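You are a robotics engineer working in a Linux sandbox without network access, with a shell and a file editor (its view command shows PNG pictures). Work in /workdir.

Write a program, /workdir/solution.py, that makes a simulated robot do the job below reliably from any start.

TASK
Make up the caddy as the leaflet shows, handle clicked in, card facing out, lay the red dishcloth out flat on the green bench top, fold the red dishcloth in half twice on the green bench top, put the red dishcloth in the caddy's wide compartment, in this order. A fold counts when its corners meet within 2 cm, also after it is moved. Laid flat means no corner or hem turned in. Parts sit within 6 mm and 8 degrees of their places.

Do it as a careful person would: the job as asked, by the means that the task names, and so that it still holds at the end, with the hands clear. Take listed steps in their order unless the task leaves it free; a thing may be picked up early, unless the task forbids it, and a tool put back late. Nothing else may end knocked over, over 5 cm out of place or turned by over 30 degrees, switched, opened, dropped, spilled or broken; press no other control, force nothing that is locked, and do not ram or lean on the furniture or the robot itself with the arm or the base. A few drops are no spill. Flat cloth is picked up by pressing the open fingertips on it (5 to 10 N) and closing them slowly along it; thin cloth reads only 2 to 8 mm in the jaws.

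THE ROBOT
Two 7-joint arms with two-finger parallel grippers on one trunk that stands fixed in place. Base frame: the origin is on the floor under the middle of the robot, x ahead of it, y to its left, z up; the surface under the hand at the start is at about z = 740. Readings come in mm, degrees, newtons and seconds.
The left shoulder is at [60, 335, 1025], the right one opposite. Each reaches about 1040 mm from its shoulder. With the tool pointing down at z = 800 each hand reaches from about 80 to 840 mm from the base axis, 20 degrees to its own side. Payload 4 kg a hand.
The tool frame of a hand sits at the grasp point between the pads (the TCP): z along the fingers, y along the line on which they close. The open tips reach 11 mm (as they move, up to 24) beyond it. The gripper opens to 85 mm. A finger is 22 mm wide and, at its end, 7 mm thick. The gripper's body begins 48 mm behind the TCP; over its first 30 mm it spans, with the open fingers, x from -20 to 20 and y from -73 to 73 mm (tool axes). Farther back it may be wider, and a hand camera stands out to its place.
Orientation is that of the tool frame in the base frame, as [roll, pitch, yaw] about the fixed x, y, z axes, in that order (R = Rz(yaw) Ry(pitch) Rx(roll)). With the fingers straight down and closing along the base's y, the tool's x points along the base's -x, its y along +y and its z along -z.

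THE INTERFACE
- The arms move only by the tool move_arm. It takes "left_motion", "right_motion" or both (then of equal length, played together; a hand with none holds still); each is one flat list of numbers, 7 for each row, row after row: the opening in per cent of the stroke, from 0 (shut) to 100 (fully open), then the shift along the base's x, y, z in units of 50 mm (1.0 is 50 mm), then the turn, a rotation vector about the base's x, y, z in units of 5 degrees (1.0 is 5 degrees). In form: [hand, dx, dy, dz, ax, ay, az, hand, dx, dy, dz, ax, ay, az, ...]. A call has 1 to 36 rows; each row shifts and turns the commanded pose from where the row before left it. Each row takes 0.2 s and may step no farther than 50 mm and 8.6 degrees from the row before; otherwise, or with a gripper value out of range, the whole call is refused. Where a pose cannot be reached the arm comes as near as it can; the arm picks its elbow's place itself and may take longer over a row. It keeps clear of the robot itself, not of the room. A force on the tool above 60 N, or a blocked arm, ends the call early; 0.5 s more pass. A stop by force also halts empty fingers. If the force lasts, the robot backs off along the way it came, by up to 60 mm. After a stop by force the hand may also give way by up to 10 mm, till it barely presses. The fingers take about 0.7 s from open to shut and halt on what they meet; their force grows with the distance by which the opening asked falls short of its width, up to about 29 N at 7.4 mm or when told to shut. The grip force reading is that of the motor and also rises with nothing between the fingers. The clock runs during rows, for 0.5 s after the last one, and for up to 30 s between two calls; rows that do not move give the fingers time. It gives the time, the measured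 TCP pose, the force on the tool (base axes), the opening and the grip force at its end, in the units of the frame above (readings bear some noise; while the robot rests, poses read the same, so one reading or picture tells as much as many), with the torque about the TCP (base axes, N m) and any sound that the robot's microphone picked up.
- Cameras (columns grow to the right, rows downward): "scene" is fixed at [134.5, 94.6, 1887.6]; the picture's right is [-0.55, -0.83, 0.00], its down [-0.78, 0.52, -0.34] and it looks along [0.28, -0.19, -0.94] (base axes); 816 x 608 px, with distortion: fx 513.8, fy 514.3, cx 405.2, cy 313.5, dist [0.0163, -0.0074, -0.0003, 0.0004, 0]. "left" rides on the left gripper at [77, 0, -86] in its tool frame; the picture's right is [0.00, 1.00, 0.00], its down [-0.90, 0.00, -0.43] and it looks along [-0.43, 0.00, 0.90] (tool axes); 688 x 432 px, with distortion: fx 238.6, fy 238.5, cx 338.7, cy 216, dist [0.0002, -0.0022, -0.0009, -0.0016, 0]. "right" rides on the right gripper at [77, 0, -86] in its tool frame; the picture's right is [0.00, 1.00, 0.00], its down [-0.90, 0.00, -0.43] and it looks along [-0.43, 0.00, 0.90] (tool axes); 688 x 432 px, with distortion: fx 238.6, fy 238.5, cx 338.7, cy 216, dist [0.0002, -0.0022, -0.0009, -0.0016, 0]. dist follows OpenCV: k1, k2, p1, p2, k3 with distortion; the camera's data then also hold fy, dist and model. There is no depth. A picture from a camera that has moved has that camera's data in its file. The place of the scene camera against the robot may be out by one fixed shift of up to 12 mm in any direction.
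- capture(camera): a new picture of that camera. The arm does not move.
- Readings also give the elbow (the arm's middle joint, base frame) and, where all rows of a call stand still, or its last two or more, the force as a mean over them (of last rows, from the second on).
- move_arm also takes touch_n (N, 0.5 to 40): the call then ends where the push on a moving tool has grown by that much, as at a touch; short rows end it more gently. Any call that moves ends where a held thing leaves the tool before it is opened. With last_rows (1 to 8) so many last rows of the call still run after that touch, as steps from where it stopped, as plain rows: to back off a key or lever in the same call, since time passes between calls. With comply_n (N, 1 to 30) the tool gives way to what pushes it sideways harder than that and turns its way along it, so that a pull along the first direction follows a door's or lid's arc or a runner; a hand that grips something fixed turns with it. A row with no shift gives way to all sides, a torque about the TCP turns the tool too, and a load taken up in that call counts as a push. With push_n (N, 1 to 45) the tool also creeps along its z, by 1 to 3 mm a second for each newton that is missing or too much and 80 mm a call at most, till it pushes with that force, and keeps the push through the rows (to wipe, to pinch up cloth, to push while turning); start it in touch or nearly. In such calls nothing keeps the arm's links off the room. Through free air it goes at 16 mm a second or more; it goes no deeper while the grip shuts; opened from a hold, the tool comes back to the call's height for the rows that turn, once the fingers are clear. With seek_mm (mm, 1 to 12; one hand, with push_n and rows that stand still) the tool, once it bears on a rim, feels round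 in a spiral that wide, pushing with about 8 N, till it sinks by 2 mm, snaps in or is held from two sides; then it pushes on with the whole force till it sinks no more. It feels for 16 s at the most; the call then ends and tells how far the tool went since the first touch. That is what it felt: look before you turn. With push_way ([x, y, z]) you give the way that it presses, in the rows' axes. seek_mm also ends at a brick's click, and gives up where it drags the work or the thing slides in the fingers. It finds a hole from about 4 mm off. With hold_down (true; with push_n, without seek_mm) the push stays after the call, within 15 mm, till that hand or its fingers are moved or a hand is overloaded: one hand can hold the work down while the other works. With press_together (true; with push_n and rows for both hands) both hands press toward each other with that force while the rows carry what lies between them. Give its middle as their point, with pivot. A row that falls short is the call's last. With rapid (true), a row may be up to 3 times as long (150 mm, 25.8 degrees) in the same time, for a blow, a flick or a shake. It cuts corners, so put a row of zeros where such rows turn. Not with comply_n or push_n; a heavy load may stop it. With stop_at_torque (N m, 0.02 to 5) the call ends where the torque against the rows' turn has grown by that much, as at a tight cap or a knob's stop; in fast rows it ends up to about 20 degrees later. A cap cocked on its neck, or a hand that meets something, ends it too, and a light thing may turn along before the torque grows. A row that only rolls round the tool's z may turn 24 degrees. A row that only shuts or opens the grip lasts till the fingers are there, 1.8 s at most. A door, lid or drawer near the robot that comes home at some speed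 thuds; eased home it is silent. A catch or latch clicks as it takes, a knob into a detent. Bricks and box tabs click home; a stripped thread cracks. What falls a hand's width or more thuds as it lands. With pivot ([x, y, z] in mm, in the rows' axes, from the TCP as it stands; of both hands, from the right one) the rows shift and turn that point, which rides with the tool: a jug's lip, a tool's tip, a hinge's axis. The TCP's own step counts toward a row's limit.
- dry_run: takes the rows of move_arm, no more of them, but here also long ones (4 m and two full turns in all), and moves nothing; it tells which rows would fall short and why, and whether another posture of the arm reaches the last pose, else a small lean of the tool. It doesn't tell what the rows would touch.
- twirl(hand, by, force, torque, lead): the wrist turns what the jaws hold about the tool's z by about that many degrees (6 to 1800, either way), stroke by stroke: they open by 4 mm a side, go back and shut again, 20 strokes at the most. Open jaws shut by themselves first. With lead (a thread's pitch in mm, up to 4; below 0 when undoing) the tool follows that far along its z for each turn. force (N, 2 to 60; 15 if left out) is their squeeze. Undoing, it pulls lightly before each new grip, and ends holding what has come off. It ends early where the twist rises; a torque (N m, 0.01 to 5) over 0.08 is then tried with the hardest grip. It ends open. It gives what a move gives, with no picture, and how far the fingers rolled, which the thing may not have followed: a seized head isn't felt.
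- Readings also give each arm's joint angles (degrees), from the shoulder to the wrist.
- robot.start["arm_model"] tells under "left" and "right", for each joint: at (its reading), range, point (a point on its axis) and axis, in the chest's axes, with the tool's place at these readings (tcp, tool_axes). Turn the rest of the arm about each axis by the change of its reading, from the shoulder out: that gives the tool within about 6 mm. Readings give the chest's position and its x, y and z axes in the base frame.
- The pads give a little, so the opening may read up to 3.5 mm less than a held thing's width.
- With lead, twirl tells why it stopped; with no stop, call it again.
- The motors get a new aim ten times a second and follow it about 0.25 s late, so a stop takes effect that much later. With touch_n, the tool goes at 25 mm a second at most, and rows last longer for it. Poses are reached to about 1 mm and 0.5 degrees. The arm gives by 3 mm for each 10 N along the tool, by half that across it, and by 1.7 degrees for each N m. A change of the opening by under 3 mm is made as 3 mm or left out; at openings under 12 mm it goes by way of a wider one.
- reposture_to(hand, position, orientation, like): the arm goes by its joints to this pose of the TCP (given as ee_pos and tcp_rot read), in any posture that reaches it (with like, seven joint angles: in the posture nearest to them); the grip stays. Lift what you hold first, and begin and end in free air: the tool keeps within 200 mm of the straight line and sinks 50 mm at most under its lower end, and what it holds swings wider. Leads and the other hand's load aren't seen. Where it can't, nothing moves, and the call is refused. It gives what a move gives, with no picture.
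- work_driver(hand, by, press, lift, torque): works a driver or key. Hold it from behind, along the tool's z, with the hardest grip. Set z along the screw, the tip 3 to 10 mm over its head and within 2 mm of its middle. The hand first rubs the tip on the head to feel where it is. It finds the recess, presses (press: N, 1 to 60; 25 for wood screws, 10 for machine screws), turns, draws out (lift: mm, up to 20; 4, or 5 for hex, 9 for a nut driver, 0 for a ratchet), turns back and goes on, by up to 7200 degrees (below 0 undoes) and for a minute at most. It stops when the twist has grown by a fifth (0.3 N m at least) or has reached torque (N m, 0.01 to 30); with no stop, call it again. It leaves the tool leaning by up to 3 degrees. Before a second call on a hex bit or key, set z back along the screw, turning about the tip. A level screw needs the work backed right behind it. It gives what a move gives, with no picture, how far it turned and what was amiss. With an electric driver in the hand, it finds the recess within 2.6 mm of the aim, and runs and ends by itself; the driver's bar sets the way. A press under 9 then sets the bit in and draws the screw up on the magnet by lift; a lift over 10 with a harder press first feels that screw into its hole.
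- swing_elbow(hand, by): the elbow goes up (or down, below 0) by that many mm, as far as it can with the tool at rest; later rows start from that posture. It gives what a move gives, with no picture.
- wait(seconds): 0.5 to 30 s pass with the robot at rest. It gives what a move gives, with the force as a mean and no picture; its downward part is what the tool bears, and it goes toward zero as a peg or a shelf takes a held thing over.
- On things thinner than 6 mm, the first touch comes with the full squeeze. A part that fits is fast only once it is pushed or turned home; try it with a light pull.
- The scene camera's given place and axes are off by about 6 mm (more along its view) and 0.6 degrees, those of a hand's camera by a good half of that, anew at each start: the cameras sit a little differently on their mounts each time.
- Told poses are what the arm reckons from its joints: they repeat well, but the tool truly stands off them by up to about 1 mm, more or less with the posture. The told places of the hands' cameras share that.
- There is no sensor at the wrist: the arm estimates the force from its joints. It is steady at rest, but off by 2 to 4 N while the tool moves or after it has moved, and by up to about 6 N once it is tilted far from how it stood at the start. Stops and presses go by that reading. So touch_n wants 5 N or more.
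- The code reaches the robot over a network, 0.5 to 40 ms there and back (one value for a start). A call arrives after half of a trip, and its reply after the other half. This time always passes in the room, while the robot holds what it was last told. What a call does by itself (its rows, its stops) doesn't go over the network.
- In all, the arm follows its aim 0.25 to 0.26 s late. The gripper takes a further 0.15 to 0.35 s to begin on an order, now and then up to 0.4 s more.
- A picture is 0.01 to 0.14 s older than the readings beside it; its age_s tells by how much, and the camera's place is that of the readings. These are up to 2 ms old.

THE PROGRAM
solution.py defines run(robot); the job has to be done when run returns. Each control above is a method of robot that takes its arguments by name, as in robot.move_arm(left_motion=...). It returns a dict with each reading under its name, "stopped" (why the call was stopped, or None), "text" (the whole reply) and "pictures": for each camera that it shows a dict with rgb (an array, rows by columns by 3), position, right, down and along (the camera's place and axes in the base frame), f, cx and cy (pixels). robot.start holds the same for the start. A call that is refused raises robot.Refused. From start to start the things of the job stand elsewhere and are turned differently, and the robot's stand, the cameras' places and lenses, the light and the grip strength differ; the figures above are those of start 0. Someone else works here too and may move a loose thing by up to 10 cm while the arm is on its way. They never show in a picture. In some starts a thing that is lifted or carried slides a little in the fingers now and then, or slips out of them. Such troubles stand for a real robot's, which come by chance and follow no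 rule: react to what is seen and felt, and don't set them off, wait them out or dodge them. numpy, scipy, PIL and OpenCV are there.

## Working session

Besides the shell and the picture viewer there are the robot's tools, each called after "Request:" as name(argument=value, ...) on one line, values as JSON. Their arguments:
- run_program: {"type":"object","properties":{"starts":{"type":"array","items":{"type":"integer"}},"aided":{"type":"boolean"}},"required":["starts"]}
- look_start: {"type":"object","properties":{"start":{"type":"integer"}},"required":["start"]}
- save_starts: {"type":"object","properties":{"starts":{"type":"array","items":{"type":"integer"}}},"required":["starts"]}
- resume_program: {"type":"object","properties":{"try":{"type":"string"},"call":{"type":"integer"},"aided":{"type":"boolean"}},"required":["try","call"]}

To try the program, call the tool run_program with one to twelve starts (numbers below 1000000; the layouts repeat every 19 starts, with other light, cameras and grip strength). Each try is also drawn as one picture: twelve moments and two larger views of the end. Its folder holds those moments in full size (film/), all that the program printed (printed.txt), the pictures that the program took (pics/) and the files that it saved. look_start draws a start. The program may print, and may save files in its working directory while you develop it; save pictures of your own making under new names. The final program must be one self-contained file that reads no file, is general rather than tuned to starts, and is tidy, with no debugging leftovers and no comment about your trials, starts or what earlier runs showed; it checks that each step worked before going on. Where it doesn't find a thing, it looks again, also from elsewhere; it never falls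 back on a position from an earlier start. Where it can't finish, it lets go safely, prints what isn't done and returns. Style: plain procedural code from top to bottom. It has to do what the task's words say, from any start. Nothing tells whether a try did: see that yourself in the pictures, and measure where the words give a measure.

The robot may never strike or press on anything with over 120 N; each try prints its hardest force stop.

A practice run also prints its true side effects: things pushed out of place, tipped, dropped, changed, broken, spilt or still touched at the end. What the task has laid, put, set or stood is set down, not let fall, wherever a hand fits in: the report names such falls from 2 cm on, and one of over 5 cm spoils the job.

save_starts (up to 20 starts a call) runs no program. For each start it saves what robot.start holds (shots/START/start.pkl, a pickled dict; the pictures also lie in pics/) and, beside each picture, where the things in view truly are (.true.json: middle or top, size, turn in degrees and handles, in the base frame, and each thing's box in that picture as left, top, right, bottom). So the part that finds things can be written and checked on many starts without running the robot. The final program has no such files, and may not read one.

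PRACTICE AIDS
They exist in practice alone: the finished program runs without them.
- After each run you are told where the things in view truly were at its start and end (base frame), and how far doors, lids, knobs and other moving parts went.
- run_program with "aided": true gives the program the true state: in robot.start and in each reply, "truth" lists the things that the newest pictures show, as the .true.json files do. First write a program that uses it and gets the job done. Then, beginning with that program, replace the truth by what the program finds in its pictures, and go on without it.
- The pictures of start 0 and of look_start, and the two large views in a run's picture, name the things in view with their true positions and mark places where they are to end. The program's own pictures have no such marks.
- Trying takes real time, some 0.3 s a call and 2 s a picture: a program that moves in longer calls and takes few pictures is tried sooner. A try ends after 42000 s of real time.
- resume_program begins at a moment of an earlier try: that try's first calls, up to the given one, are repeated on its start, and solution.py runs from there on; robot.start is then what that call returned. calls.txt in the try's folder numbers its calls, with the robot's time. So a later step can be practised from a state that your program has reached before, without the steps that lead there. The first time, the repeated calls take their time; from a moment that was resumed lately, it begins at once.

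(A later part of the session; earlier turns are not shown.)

View /workdir/pics/m1.png

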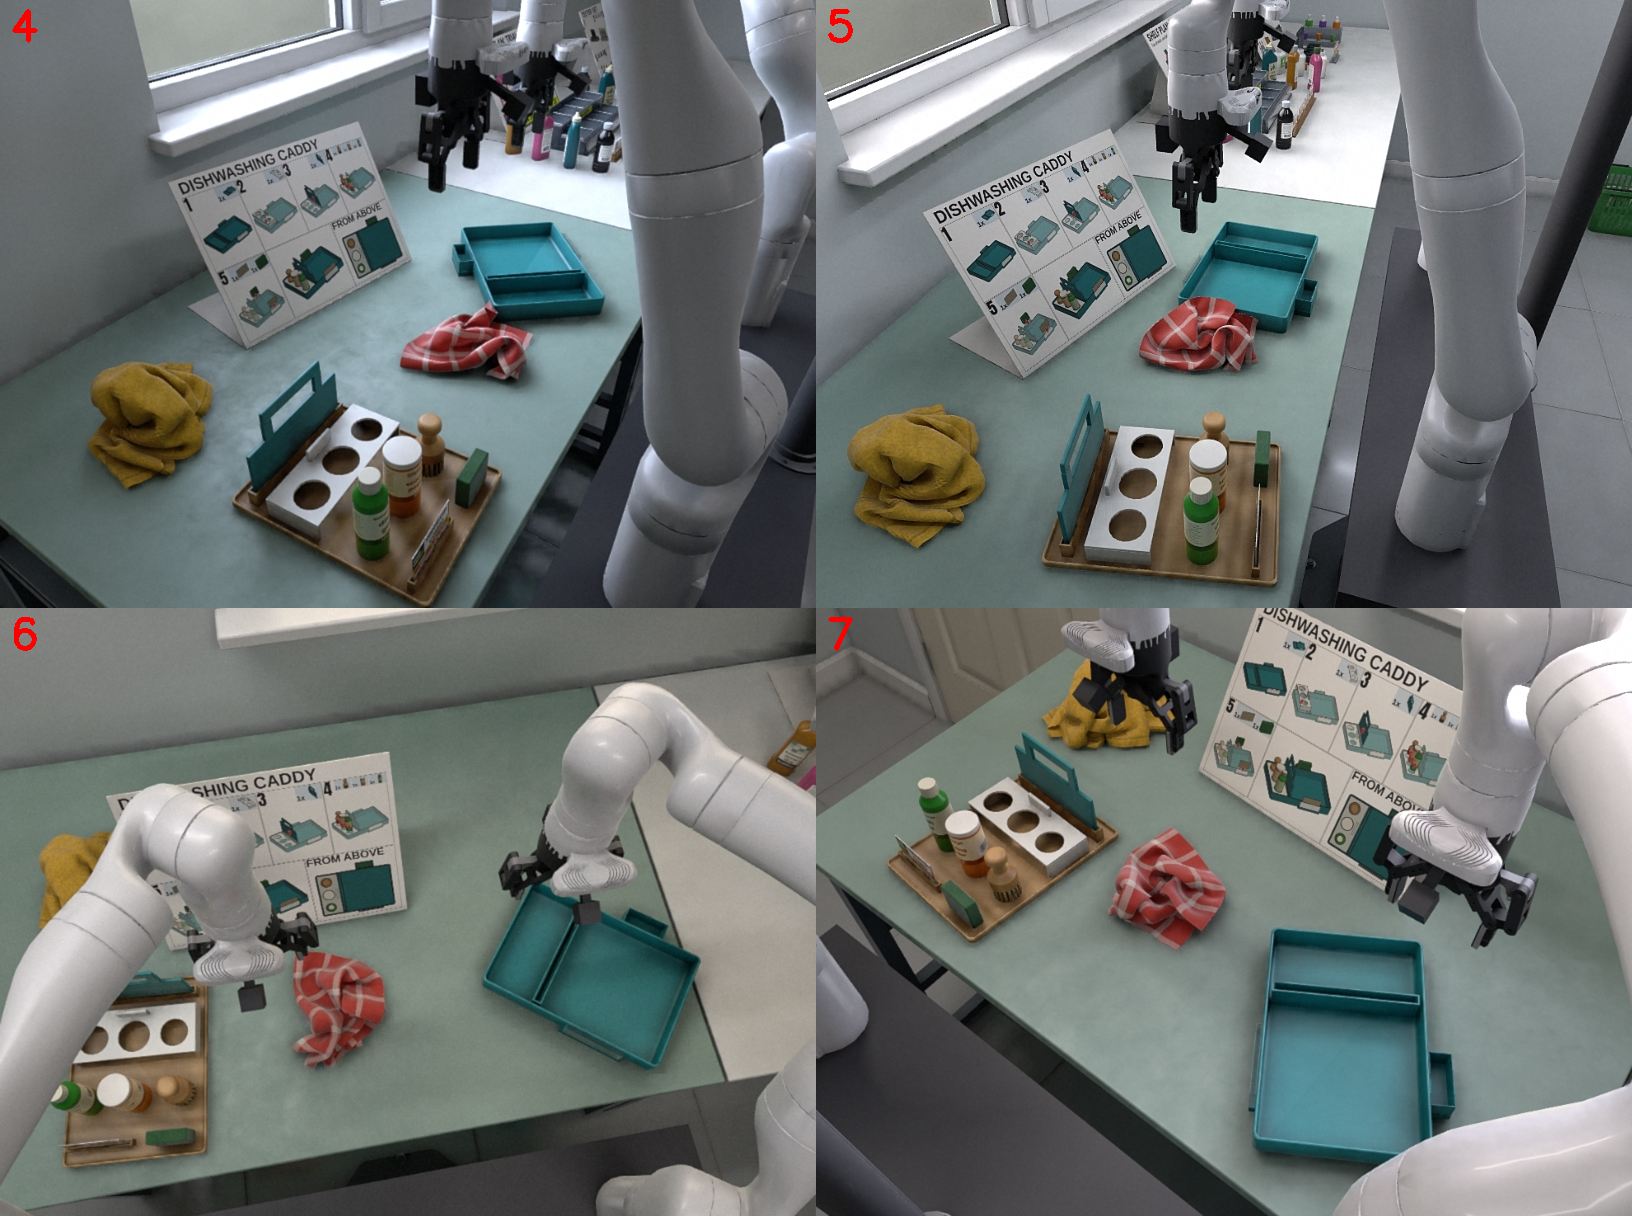

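View /workdir/pics/m2.png

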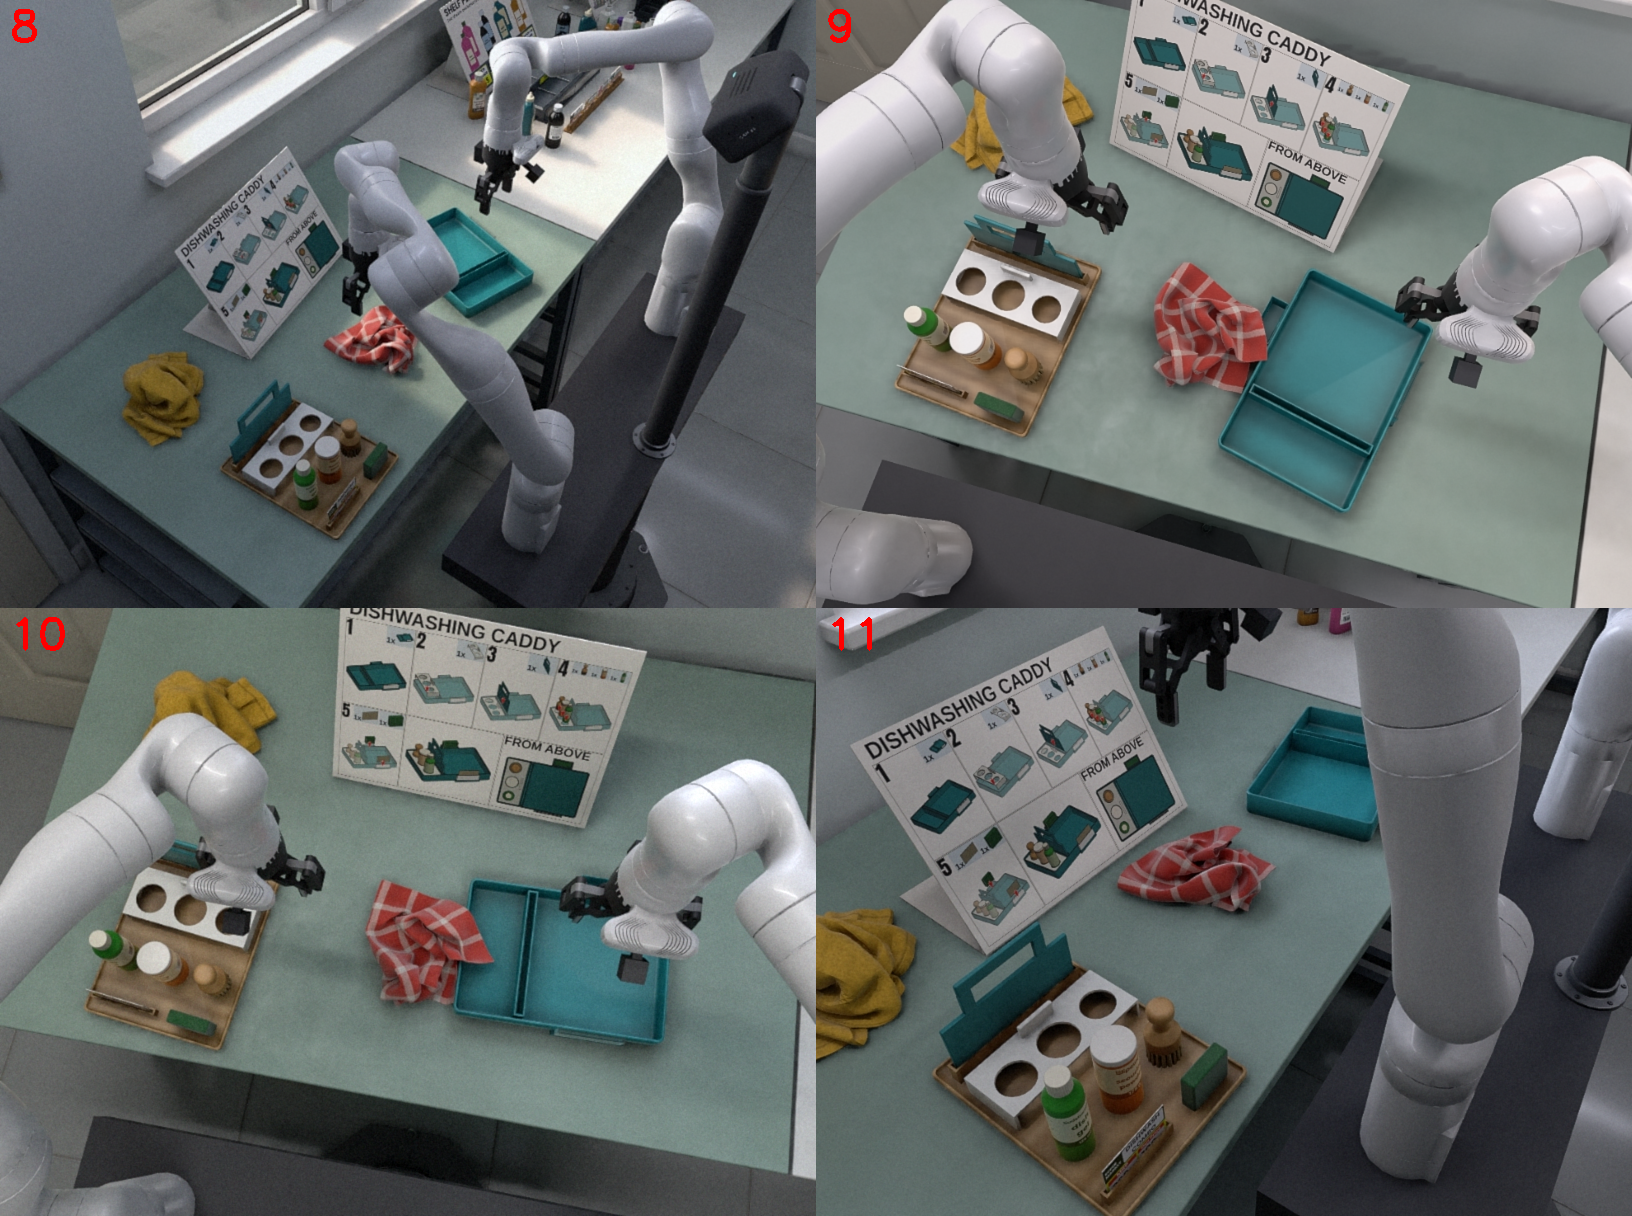

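View /workdir/pics/m3.png

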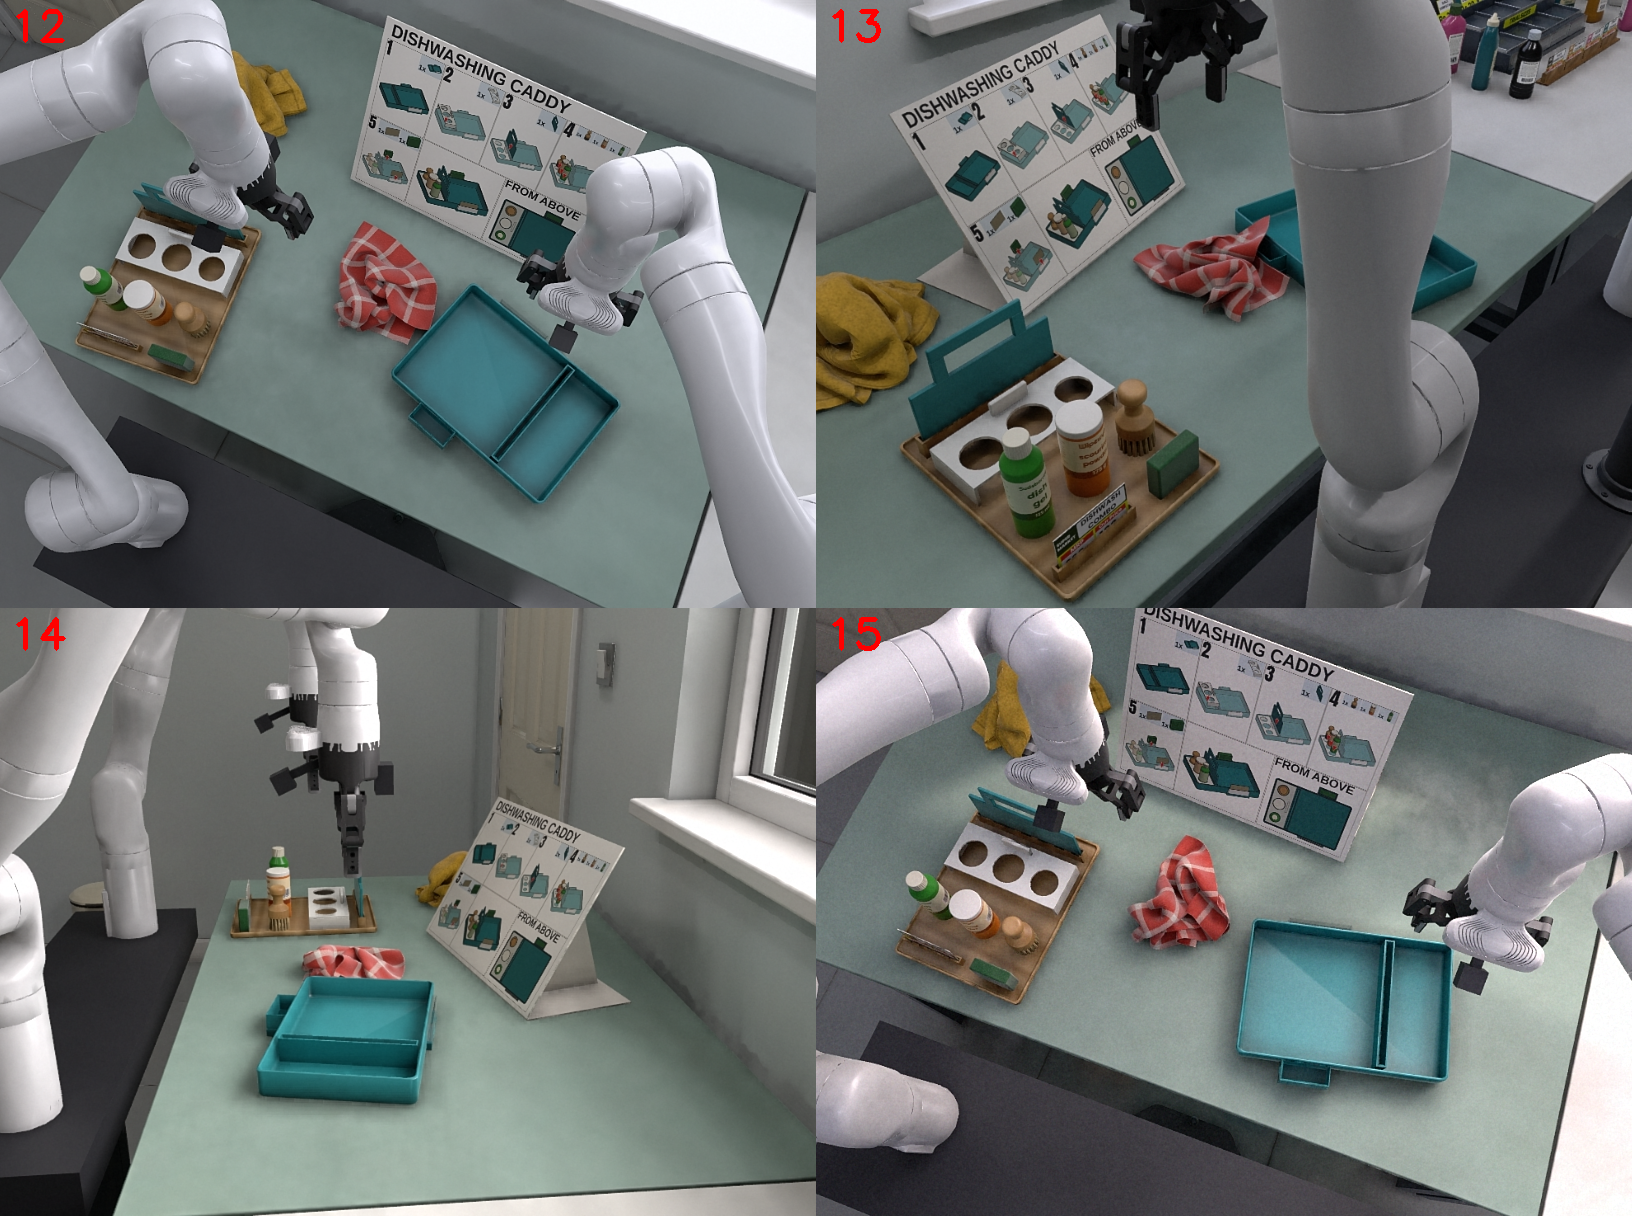

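```bash
cd /workdir; python3 -c "
import json,pickle,numpy as np
for i in range(19):
    T={}
    for c in ['scene','left','right']:
        for t in json.load(open(f'shots/{i}/pics/000_{c}.true.json'))['things']: T[t['name']]=t
    tr=T['caddy parts tray']; a=np.radians(tr['yaw']); R=np.array([[np.cos(a),-np.sin(a)],[np.sin(a),np.cos(a)]])
    o=[]
    for n in ['white caddy insert','teal caddy handle','dish gel bottle','scouring powder tub','pot brush','combo price card','green scouring pad']:
        t=T.get(n)
        if t: 
            p=R.T@(np.array(t['centre'][:2])-tr['centre'][:2]); o.append('%s(%.0f,%.0f,%d,t%d)'%(n.split()[-1],p[0],p[1],t['yaw']-tr['yaw'],t['tilt']))
    print(i,*o, [n for n in T if n not in ['white caddy insert','teal caddy handle','dish gel bottle','scouring powder tub','pot brush','combo price card','green scouring pad','teal caddy','caddy parts tray','caddy leaflet','red dishcloth','yellow t-shirt','green bench top',\"caddy's wide compartment\"]])
"
```

```text
0 insert(1,49,90,t0) handle(1,114,90,t0) bottle(-72,-50,0,t0) tub(-1,-50,0,t0) brush(72,-51,0,t0) card(-51,-117,0,t2) pad(61,-119,0,t0) []
1 insert(0,50,90,t0) handle(-1,115,90,t0) bottle(-72,-51,0,t0) tub(-0,-50,0,t0) brush(72,-50,0,t0) card(-50,-118,0,t2) pad(62,-118,0,t0) []
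2 insert(-0,49,90,t0) handle(0,115,90,t0) bottle(-71,-50,0,t0) tub(0,-50,0,t0) brush(73,-51,0,t0) card(-50,-118,0,t2) pad(63,-118,0,t0) []
3 insert(1,50,90,t0) handle(0,115,90,t0) bottle(-72,-49,0,t0) tub(0,-49,0,t0) brush(72,-50,0,t0) card(-50,-117,0,t2) pad(62,-117,0,t0) []
4 insert(0,50,90,t0) handle(1,115,90,t0) bottle(-73,-49,0,t0) tub(-0,-50,0,t0) brush(72,-50,0,t0) card(-51,-117,0,t2) pad(61,-119,0,t0) []
5 insert(-0,51,90,t0) handle(-0,115,90,t0) bottle(-72,-49,0,t0) tub(-1,-50,0,t0) brush(72,-50,0,t0) card(-50,-117,0,t2) pad(62,-117,0,t0) []
6 insert(-0,50,90,t0) handle(-0,115,90,t0) bottle(-73,-50,0,t0) tub(-1,-50,0,t0) brush(72,-50,0,t0) card(-51,-117,0,t2) pad(61,-118,0,t0) []
7 insert(1,50,90,t0) handle(1,116,90,t0) bottle(-72,-49,0,t0) tub(-1,-50,0,t0) brush(72,-50,0,t0) card(-51,-117,0,t2) pad(62,-118,0,t0) []
8 insert(-0,50,90,t0) handle(0,115,90,t0) bottle(-72,-49,0,t0) tub(0,-50,0,t0) brush(71,-50,0,t0) card(-50,-117,0,t2) pad(62,-117,0,t0) []
9 insert(1,50,90,t0) handle(1,116,90,t0) bottle(-72,-48,0,t0) tub(-1,-49,0,t0) brush(72,-50,0,t0) card(-51,-116,0,t2) pad(62,-118,0,t0) []
10 insert(1,50,90,t0) handle(0,115,90,t0) bottle(-72,-50,0,t0) tub(0,-50,0,t0) brush(73,-51,0,t0) card(-50,-117,0,t2) pad(62,-118,0,t0) []
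11 insert(1,50,90,t0) handle(-0,115,90,t0) bottle(-72,-49,0,t0) tub(0,-50,0,t0) brush(73,-50,0,t0) card(-50,-117,0,t2) pad(62,-118,0,t0) []
12 insert(0,50,90,t0) handle(0,116,90,t0) bottle(-72,-50,0,t0) tub(-0,-49,0,t0) brush(72,-50,0,t0) card(-50,-116,0,t2) pad(62,-118,0,t0) []
13 insert(1,50,90,t0) handle(1,115,90,t0) bottle(-73,-49,0,t0) tub(-1,-50,0,t0) brush(71,-51,0,t0) card(-50,-117,0,t2) pad(61,-118,0,t0) []
14 insert(-0,50,90,t0) handle(-1,115,90,t0) bottle(-72,-51,0,t0) tub(0,-50,0,t0) brush(72,-50,0,t0) card(-49,-118,0,t2) pad(63,-118,0,t0) []
15 insert(-1,50,90,t0) handle(-0,115,90,t0) bottle(-72,-50,0,t0) tub(-0,-50,0,t0) brush(71,-50,0,t0) card(-51,-117,0,t2) pad(61,-119,0,t0) []
16 insert(-0,50,90,t0) handle(0,115,90,t0) bottle(-72,-50,0,t0) tub(0,-50,0,t0) brush(72,-50,0,t0) card(-50,-117,0,t2) pad(62,-118,0,t0) []
17 insert(0,50,90,t0) handle(1,115,90,t0) bottle(-73,-50,0,t0) tub(-0,-50,0,t0) brush(72,-51,0,t0) card(-51,-117,0,t2) pad(61,-118,0,t0) []
18 insert(0,50,90,t0) handle(-0,115,90,t0) bottle(-72,-50,0,t0) tub(-0,-50,0,t0) brush(72,-51,0,t0) card(-51,-118,0,t2) pad(61,-119,0,t0) []
```

```bash
mkdir -p /workdir/dev; cd /workdir; cat > dev/lib0.py <<'EOF'
import numpy as np, cv2, pickle, json, time
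from scipy.spatial.transform import Rotation as Rot
np.set_printoptions(precision=1, suppress=True, linewidth=200)
S = {}
def rz(a): return Rot.from_euler('z', a, degrees=True).as_matrix()
def ry(a): return Rot.from_euler('y', a, degrees=True).as_matrix()
def rx(a): return Rot.from_euler('x', a, degrees=True).as_matrix()
DOWN = np.diag([-1., 1., -1.])
def tool(yaw=0, fwd=0, side=0): return rz(yaw) @ ry(-fwd) @ rx(side) @ DOWN
def init(robot):
    S['robot'] = robot; S['r'] = robot.start; S['open'] = {h: min(100, robot.start[h+'_width']/0.85) for h in ('left','right')}
def pos(h): return np.array(S['r'][h+'_ee_pos'], float)
def rot(h): return Rot.from_euler('xyz', S['r'][h+'_tcp_rot'], degrees=True).as_matrix()
def rows_to(h, p, R, step=40, turn=8, n=None):
    d = np.array(p, float) - pos(h); w = Rot.from_matrix(R @ rot(h).T).as_rotvec(degrees=True)
    n = n or max(1, int(np.ceil(max(np.linalg.norm(d)/step, np.linalg.norm(w)/turn))))
    return [[S['open'][h], *(d/n/50), *(w/n/5)] for _ in range(n)]
def play(h, rows, **kw):
    for i in range(0, len(rows), 36):
        S['r'] = S['robot'].move_arm(**{h+'_motion': [float(x) for r in rows[i:i+36] for x in r]}, **kw)
        if S['r']['stopped']: print('STOP', S['r']['stopped']); break
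    return S['r']
def move(h, p, R=None, step=40, turn=8, **kw):
    R = rot(h) if R is None else R
    r = play(h, rows_to(h, p, R, step, turn), **kw)
    e = pos(h) - p
    if np.linalg.norm(e) > 2: print('  miss', h, e, r['stopped'])
    return r
def grip(h, mm, n=3):
    S['open'][h] = mm/0.85
    return play(h, [[S['open'][h],0,0,0,0,0,0]]*n)
def cam_to(h, cpos, R):
    return np.array(cpos,float) - R @ np.array([77,0,-86.])
def shot(cam, name):
    r = S['robot'].capture(camera=cam)
    p = r['pictures'][cam]
    pickle.dump({'pic': p, 'truth': r.get('truth'), 'read': {k: v for k, v in r.items() if k not in ('pictures',)}}, open(name+'.pkl', 'wb'))
    return p
def truth(r=None):
    t = (r or S['robot'].start)['truth']
    return t
EOF
cat > dev/e1.py <<'EOF'
def run(robot):
    init(robot)
    t = robot.start['truth']
    print(type(t), t if not isinstance(t, dict) else t.keys())
    print([a for a in dir(robot) if not a.startswith('_')])
    T = {x['name']: x for x in (t['things'] if isinstance(t, dict) else t)}
    L = T['caddy leaflet']; c = np.array(L['centre']); a = L['yaw'] + 90
    h = 'right'
    r = move('left', [450, 300, 1080], tool(0))
    print(r['text']); print(r.keys(), r['pictures'].keys())
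    for k, (dy, dz, dx) in enumerate([(0, 1020, -260), (110, 1010, -170), (-110, 1010, -170), (-110, 900, -240), (0, 900, -240), (110, 900, -240)]):
        R = tool(a, 25)
        cp = np.array([c[0], c[1], 0]) + rz(a) @ [dx, dy, dz + 30]
        r = move(h, cam_to(h, cp, R), R)
        print(pos(h), r['time_s'])
        shot(h, f'leaf{k}')
EOF
cat dev/lib0.py dev/e1.py > solution.py
```

```text
(no output)
```

Request:
run_program(starts=[0], aided=true)

```text
start 0: the program ran to its end; ended at 11 s after 13 calls; force stops 0; side effects: none; picture: runs/002_start0/film.png
truly, at the start (base frame, mm): teal caddy middle [429.0, -233.0, 760.0], turned -129.0 degrees; white caddy insert middle [435.0, 285.0, 771.0], turned -4.0 degrees; dish gel bottle middle [341.0, 364.0, 810.0], turned -94.0 degrees; scouring powder tub middle [336.0, 293.0, 796.0], turned -94.0 degrees; pot brush middle [330.0, 221.0, 790.0], turned -94.0 degrees; combo price card middle [273.0, 348.0, 773.0], turned -94.0 degrees; green scouring pad middle [263.0, 236.0, 771.0], turned -94.0 degrees; teal caddy handle middle [500.0, 280.0, 811.0], turned -4.0 degrees; red dishcloth middle [490.0, -12.0, 760.0], its own corners [[465.0, 60.0, 741.0], [405.0, -28.0, 786.0], [488.0, -119.0, 772.0], [592.0, 7.0, 741.0]], 28% lying open; green bench top top [620.0, -35.0, 740.0], turned 90.0 degrees; caddy's wide compartment top [389.0, -264.0, 744.0], turned -129.0 degrees; caddy parts tray middle [386.0, 289.0, 755.0], turned -94.0 degrees; caddy leaflet middle [772.0, -89.0, 873.0], turned -80.0 degrees; yellow t-shirt middle [748.0, 360.0, 772.0], its own corners (two of the hem, then the upper outer ends) [[669.0, 355.0, 741.0], [741.0, 363.0, 741.0], [797.0, 261.0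, 741.0], [693.0, 437.0, 741.0]], the middle of its top edge [832.0, 337.0, 745.0], 20% lying open
truly, at the end (base frame, mm): teal caddy middle [429.0, -233.0, 760.0], turned -129.0 degrees; white caddy insert middle [435.0, 285.0, 771.0], turned -4.0 degrees; dish gel bottle middle [341.0, 364.0, 810.0], turned -94.0 degrees; scouring powder tub middle [336.0, 293.0, 796.0], turned -94.0 degrees; pot brush middle [330.0, 221.0, 790.0], turned -94.0 degrees; combo price card middle [273.0, 348.0, 773.0], turned -94.0 degrees; green scouring pad middle [263.0, 236.0, 771.0], turned -94.0 degrees; teal caddy handle middle [500.0, 280.0, 811.0], turned -4.0 degrees; red dishcloth middle [490.0, -12.0, 760.0], its own corners [[465.0, 60.0, 741.0], [405.0, -28.0, 786.0], [488.0, -119.0, 772.0], [592.0, 7.0, 741.0]], 28% lying open; green bench top top [620.0, -35.0, 740.0], turned 90.0 degrees; caddy's wide compartment top [389.0, -264.0, 744.0], turned -129.0 degrees; caddy leaflet middle [772.0, -89.0, 873.0], turned -80.0 degrees; caddy parts tray middle [386.0, 289.0, 755.0], turned -94.0 degrees; yellow t-shirt middle [748.0, 360.0, 772.0], its own corners (two of the hem, then the upper outer ends) [[669.0, 355.0, 741.0], [741.0, 363.0, 741.0], [797.0, 261.0, 741.0], [693.0, 437.0, 741.0]], the middle of its top edge [832.0, 337.0, 745.0], 20% lying open
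: 'red dishcloth', 'centre': [490.0, -12.0, 760.0], 'corners': [[402.0, -32.0, 757.0], [530.0, -99.0, 752.0], [607.0, 41.0, 752.0], [415.0, 45.0, 741.0]], 'top_z': 802.0, 'own_corners': [[465.0, 60.0, 741.0], [405.0, -28.0, 786.0], [488.0, -119.0, 772.0], [592.0, 7.0, 741.0]], 'lies_open': 0.28}, {'name': 'green bench top', 'top': [620.0, -35.0, 740.0], 'size': [1200.0, 790.0], 'yaw': 90.0}, {'name': "caddy's wide compartment", 'top': [389.0, -264.0, 744.0], 'size': [196.0, 198.0], 'yaw': -129.0}, {'name': 'caddy parts tray', 'centre': [386.0, 289.0, 755.0], 'size': [220.0, 290.0, 30.0], 'yaw': -94.0, 'tilt': 0, 'foot_top_z': [740.0, 770.0]}, {'name': 'caddy leaflet', 'centre': [772.0, -89.0, 873.0], 'size': [420.0, 193.0, 265.0], 'yaw': -80.0, 'tilt': 0, 'foot_top_z': [740.0, 1005.0]}, {'name': 'yellow t-shirt', 'centre': [748.0, 360.0, 772.0], 'corners': [[647.0, 410.0, 744.0], [795.0, 242.0, 748.0], [847.0, 315.0, 742.0], [677.0, 459.0, 743.0]], 'top_z': 851.0, 'own_corners': [[669.0, 355.0, 741.0], [741.0, 363.0, 741.0], [797.0, 261.0, 741.0], [693.0, 437.0, 741.0]], 'lies_open': 0.2, 'neck': [832.0, 337.0, 745.0]}]
['Refused', 'start']
time_s: 1.9
left_ee_pos: [449.6, 299.6, 1079.7]
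left_tcp_rot: [180.0, 0.0, 180.0]
left_wrist_force: [-0.5, -2.4, -1.7]
left_moment: [0.31, -0.19, 0.01]
left_width: 85.1
left_grasp_force: 0.0
left_joint angles: [-24.8, 14.4, -37.8, 86.9, 8.8, 81.8, 166.6]
left_elbow: [147.9, 377.9, 1433.1]
right_ee_pos: [537.6, -354.5, 1012.0]
right_tcp_rot: [-180.0, 0.0, 180.0]
right_wrist_force: [-0.7, 0.2, 0.8]
right_moment: [-0.05, -0.15, 0.06]
right_width: 85.1
right_grasp_force: 0.0
right_joint angles: [29.8, 31.2, 54.8, 82.5, -25.6, 79.4, -154.3]
right_elbow: [257.0, -226.1, 1382.0]
left joints allow a turn about the tool's z of: [10.0, -350.0]
chest position: [0.0, 0.2, 1024.8]
chest axes: [[1.0, 0.0001, 0.0], [-0.0001, 1.0, 0.0], [0.0, 0.0, 1.0]]
dict_keys(['stopped', 'text', 'time_s', 'left_ee_pos', 'left_tcp_rot', 'left_wrist_force', 'left_moment', 'left_width', 'left_grasp_force', 'left_joint angles', 'left_elbow', 'right_ee_pos', 'right_tcp_rot', 'right_wrist_force', 'right_moment', 'right_width', 'right_grasp_force', 'right_joint angles', 'right_elbow', "left joints allow a turn about the tool's z of", 'chest position', 'chest axes', 'truth', 'pictures']) dict_keys([])
[ 620.4 -115.2 1004. ] 3.9
[690.1   7.7 994.8] 5.2
[ 727.9 -208.   995.1] 7.0
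[ 659.5 -220.5  884.4] 8.4
[ 640.3 -112.4  884.2] 9.7
[620.8  -3.6 884.5] 10.9
```

```bash
cd /workdir; ls runs/002_start0 runs/002_start0/pics; cat runs/002_start0/calls.txt; python3 -c "
import cv2,numpy as np,glob
f=sorted(glob.glob('runs/002_start0/pics/*right.png'));print(f)
ims=[cv2.imread(x) for x in f[-6:]]
cv2.imwrite('pics/a.png',np.vstack([np.hstack(ims[0:2]),np.hstack(ims[2:4]),np.hstack(ims[4:6])]))
"
```

```text
runs/002_start0:
calls.txt
film
film.png
leaf0.pkl
leaf1.pkl
leaf2.pkl
leaf3.pkl
leaf4.pkl
leaf5.pkl
pics
printed.txt
solution.py

runs/002_start0/pics:
000_left.json
000_left.png
000_right.json
000_right.png
000_scene.json
000_scene.png
003_right.json
003_right.png
006_right.json
006_right.png
008_right.json
008_right.png
010_right.json
010_right.png
012_right.json
012_right.png
015_right.json
015_right.png
1 1.9 s move_arm
2 3.9 s move_arm
3 3.9 s capture
4 5.2 s move_arm
5 5.3 s capture
6 7.0 s move_arm
7 7.0 s capture
8 8.4 s move_arm
9 8.4 s capture
10 9.7 s move_arm
11 9.7 s capture
12 10.9 s move_arm
13 10.9 s capture
['runs/002_start0/pics/000_right.png', 'runs/002_start0/pics/003_right.png', 'runs/002_start0/pics/006_right.png', 'runs/002_start0/pics/008_right.png', 'runs/002_start0/pics/010_right.png', 'runs/002_start0/pics/012_right.png', 'runs/002_start0/pics/015_right.png']
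```

View /workdir/pics/a.png

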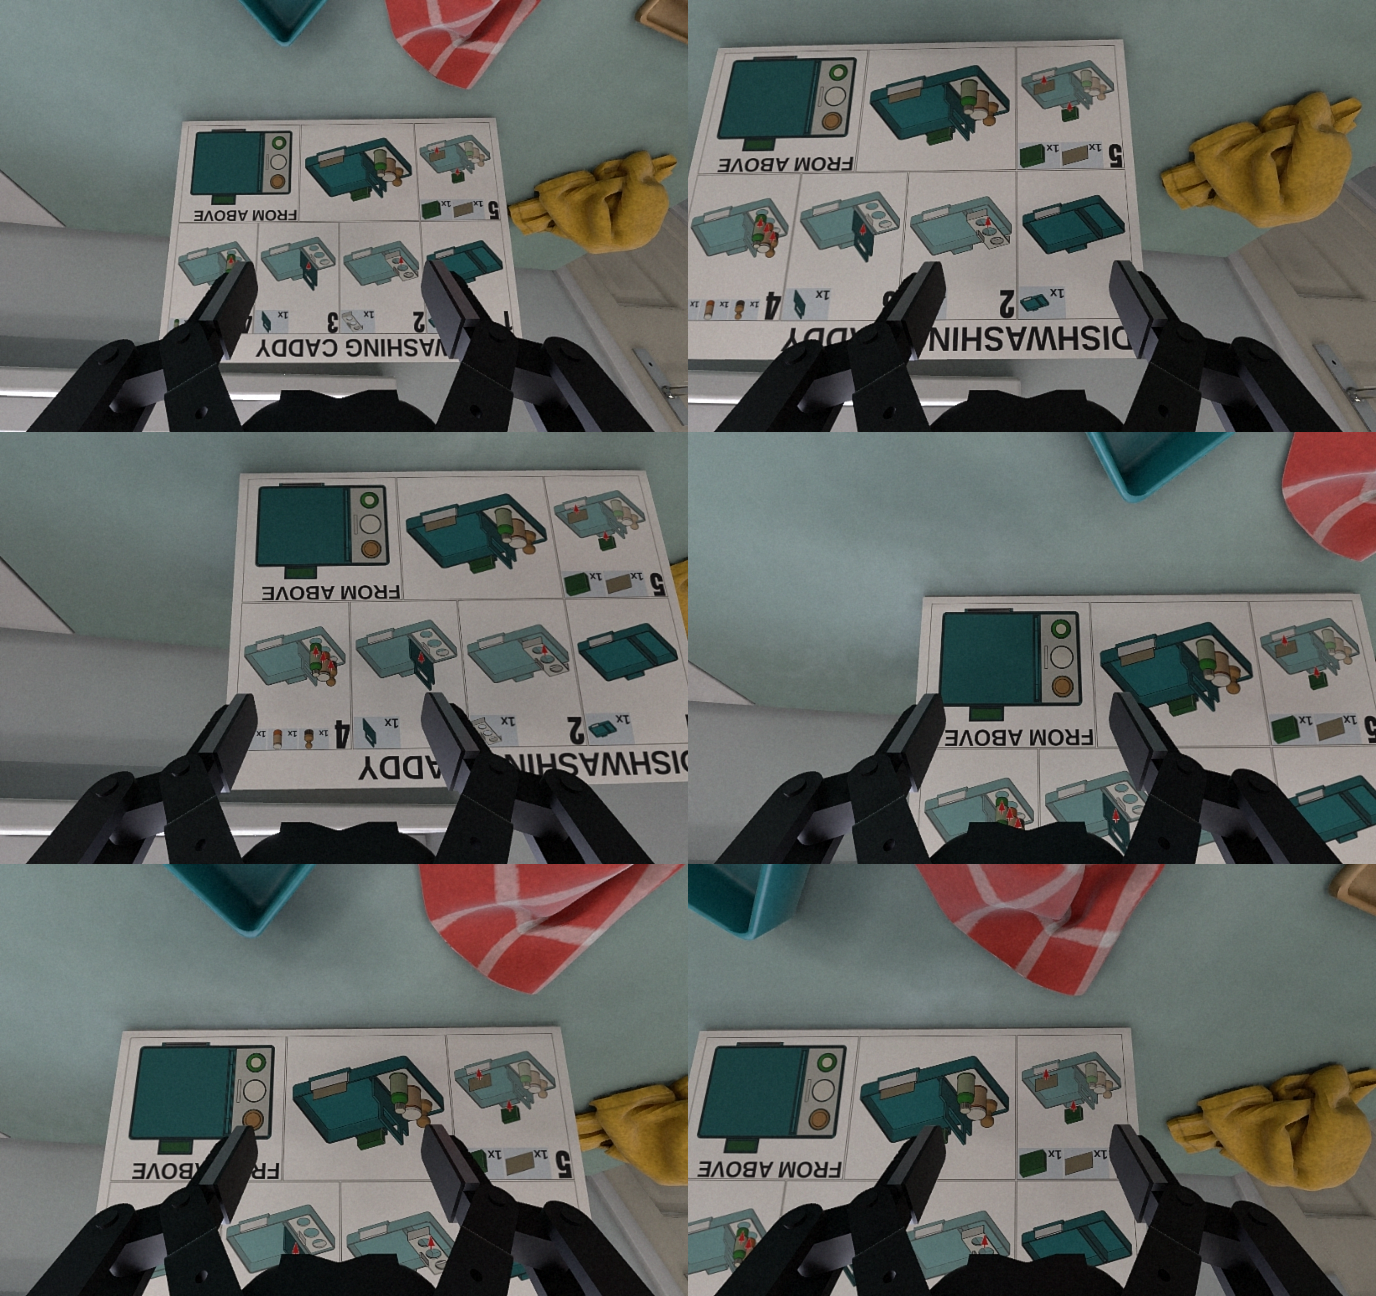

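```bash
cd /workdir; python3 -c "
import cv2,numpy as np,glob
a=cv2.imread('runs/002_start0/pics/008_right.png')[30:340,225:688][::-1,::-1]
b=cv2.imread('runs/002_start0/pics/010_right.png')[160:320,225:688][::-1,::-1]
o=cv2.resize(np.vstack([a,b]),None,fx=3,fy=3,interpolation=cv2.INTER_CUBIC)
cv2.imwrite('pics/a.png',np.clip(o*1.4,0,255).astype(np.uint8))
"
```

```text
(no output)
```

View /workdir/pics/a.png

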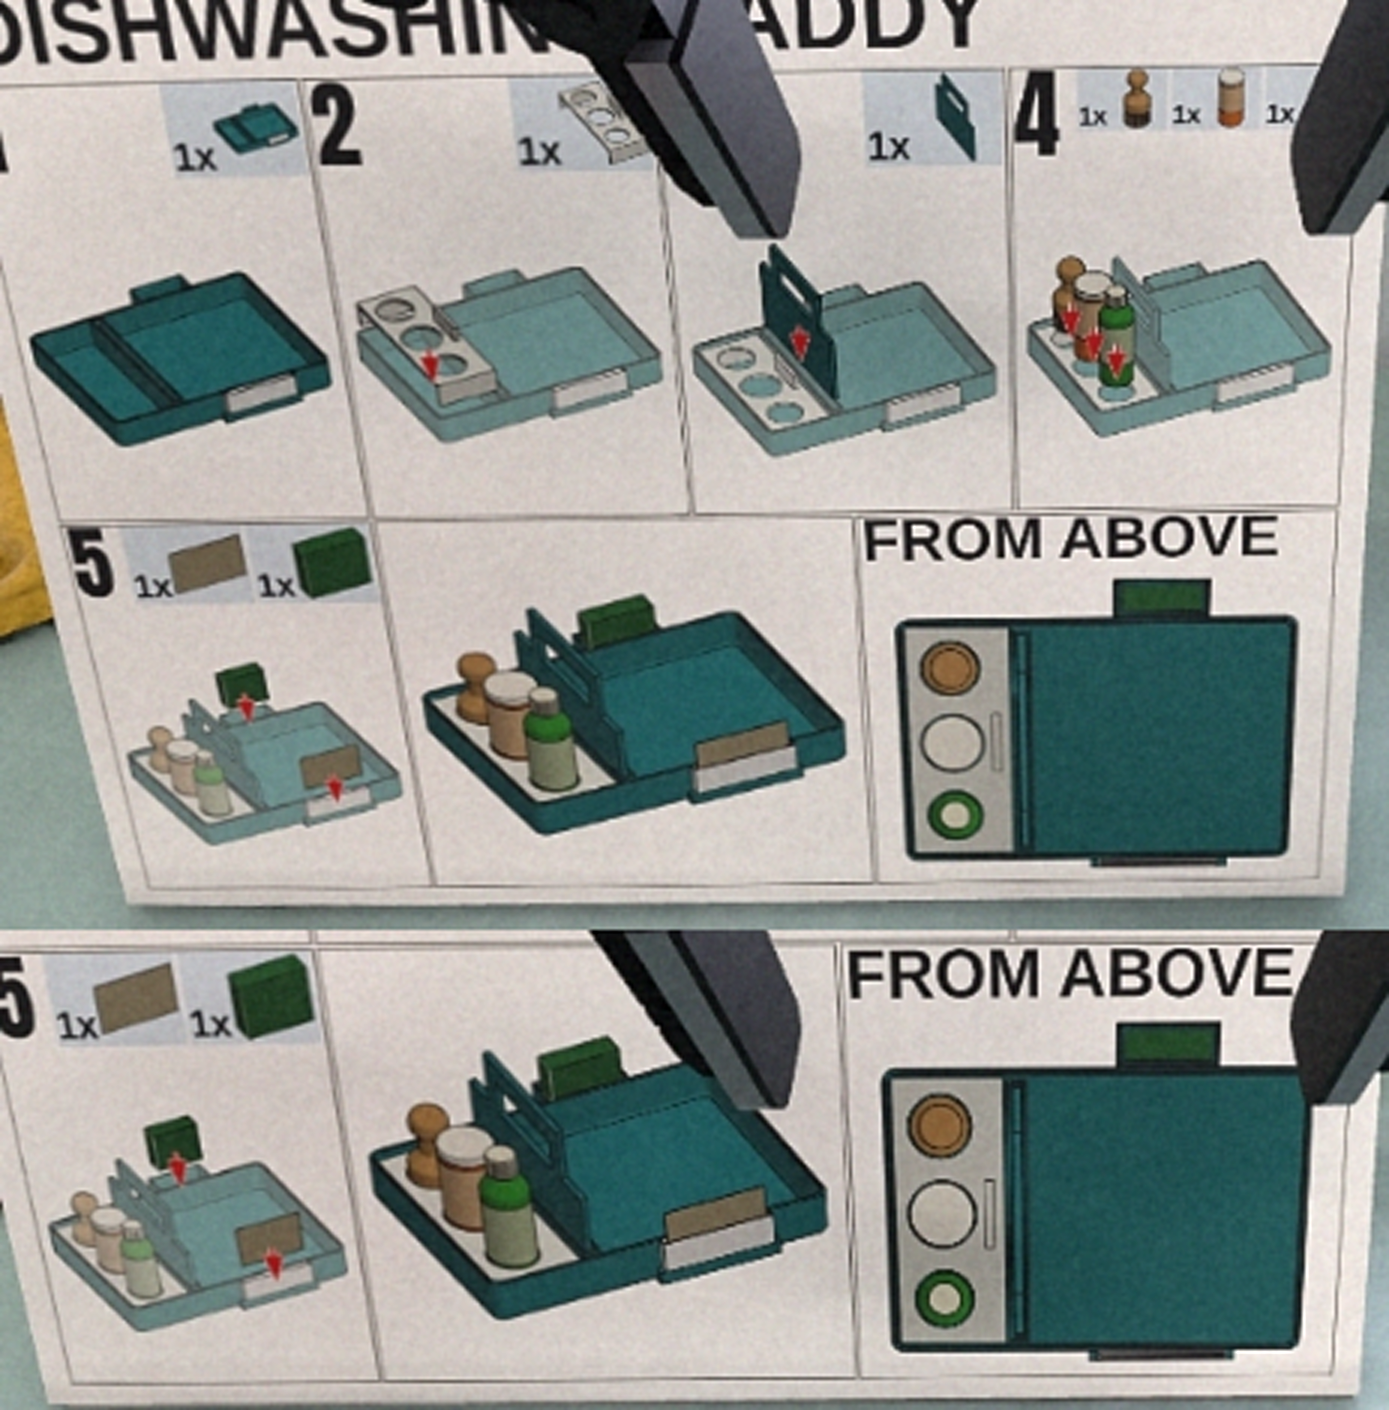

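```bash
cd /workdir
cat > dev/e2.py <<'EOF'
def run(robot):
    init(robot)
    T = {x['name']: x for x in robot.start['truth']}
    C = T['teal caddy']; c = np.array(C['centre']); Tr = T['caddy parts tray']; t = np.array(Tr['centre'])
    h = 'right'
    k = 0
    def view(h, tgt, yaw, dist, pitch, name):
        R = tool(yaw, pitch - 25.5)
        along = R @ np.array([-0.43, 0, 0.903])
        dn = R @ np.array([-0.903, 0, -0.43])
        cp = np.array(tgt) - dist * along + dn * dist * 0.25
        move(h, cam_to(h, cp, R), R, turn=8)
        shot(h, name)
    def yawto(h, a, b):
        p = pos(h); p[2] = max(p[2], 1000); move(h, p)
        n = int(abs(b - a) / 8) + 1
        play(h, [[S['open'][h], 0,0,0,0,0,(b-a)/n/5]] * n)
    a = C['yaw']; ya = 0
    for yaw in (a - 90, a - 180, a - 270, a - 360):
        yawto(h, ya, yaw); ya = yaw
        view(h, c, yaw, 230, 14, f'c{k}'); k += 1
        view(h, c + rz(yaw) @ [-70, 0, 0], yaw, 190, 45, f'c{k}'); k += 1
    move(h, [400, -400, 1050])
    h = 'left'; a = Tr['yaw']; ya = 0; k = 0
    for yaw in (a + 90, a + 180, a + 270, a + 360):
        yawto(h, ya, yaw); ya = yaw
        view(h, t + [0, 0, 30], yaw, 260, 14, f't{k}'); k += 1
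        view(h, t + [0, 0, 50] + rz(yaw) @ [-70, 0, 0], yaw, 210, 45, f't{k}'); k += 1
EOF
cat dev/lib0.py dev/e2.py > solution.py
```

```text
(no output)
```

Request:
run_program(starts=[2], aided=true)

```text
start 2: the program ran to its end; ended at 55 s after 49 calls; force stops 0; side effects: none; picture: runs/003_start2/film.png
truly, at the start (base frame, mm): teal caddy middle [476.0, -231.0, 760.0], turned 64.0 degrees; white caddy insert middle [504.0, 369.0, 771.0], turned -7.0 degrees; dish gel bottle middle [414.0, 452.0, 810.0], turned -97.0 degrees; scouring powder tub middle [405.0, 381.0, 796.0], turned -97.0 degrees; pot brush middle [396.0, 309.0, 790.0], turned -97.0 degrees; combo price card middle [344.0, 439.0, 773.0], turned -97.0 degrees; green scouring pad middle [330.0, 327.0, 771.0], turned -97.0 degrees; teal caddy handle middle [569.0, 361.0, 811.0], turned -7.0 degrees; red dishcloth middle [535.0, 90.0, 758.0], its own corners [[517.0, 162.0, 742.0], [449.0, 34.0, 742.0], [506.0, 12.0, 761.0], [630.0, 117.0, 741.0]], 27% lying open; green bench top top [670.0, 65.0, 740.0], turned 90.0 degrees; caddy's wide compartment top [509.0, -191.0, 744.0], turned 64.0 degrees; caddy parts tray middle [455.0, 375.0, 755.0], turned -97.0 degrees
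truly, at the end (base frame, mm): teal caddy middle [476.0, -231.0, 760.0], turned 64.0 degrees; white caddy insert middle [504.0, 369.0, 771.0], turned -7.0 degrees; dish gel bottle middle [414.0, 452.0, 810.0], turned -97.0 degrees; scouring powder tub middle [405.0, 381.0, 796.0], turned -97.0 degrees; pot brush middle [396.0, 309.0, 790.0], turned -97.0 degrees; combo price card middle [344.0, 439.0, 773.0], turned -97.0 degrees; green scouring pad middle [330.0, 327.0, 771.0], turned -97.0 degrees; teal caddy handle middle [569.0, 361.0, 811.0], turned -7.0 degrees; red dishcloth middle [535.0, 90.0, 758.0], its own corners [[517.0, 162.0, 742.0], [449.0, 34.0, 742.0], [506.0, 12.0, 761.0], [630.0, 117.0, 741.0]], 27% lying open; green bench top top [670.0, 65.0, 740.0], turned 90.0 degrees; caddy's wide compartment top [509.0, -191.0, 744.0], turned 64.0 degrees; caddy parts tray middle [455.0, 375.0, 755.0], turned -97.0 degrees; yellow t-shirt middle [798.0, 460.0, 772.0], its own corners (two of the hem, then the upper outer ends) [[719.0, 455.0, 741.0], [791.0, 463.0, 741.0], [847.0, 361.0, 741.0], [743.0, 537.0, 741.0]], the middle of its top edge [882.0, 437.0, 745.0], 20% lying open
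```

```bash
cd /workdir; cat > dev/viz.py <<'EOF'
import cv2, numpy as np, pickle, glob
def load(f): return pickle.load(open(f,'rb'))['pic']
def bgr(p): return np.ascontiguousarray(p['rgb'][:,:,::-1])
def sheet(ims, cols, out='pics/a.png', s=1.0):
    ims=[cv2.resize(i,None,fx=s,fy=s,interpolation=cv2.INTER_AREA if s<1 else cv2.INTER_CUBIC) if s!=1 else i for i in ims]
    H=max(i.shape[0] for i in ims); W=max(i.shape[1] for i in ims)
    rows=(len(ims)+cols-1)//cols
    o=np.zeros((rows*H,cols*W,3),np.uint8)
    for k,i in enumerate(ims): o[k//cols*H:k//cols*H+i.shape[0],k%cols*W:k%cols*W+i.shape[1]]=i
    cv2.imwrite(out,o)
EOF
python3 -c "
from dev.viz import *
sheet([bgr(load(f'runs/003_start2/c{k}.pkl')) for k in range(8)],2)
sheet([bgr(load(f'runs/003_start2/t{k}.pkl')) for k in range(8)],2,'pics/b.png')
"
```

```text
(no output)
```

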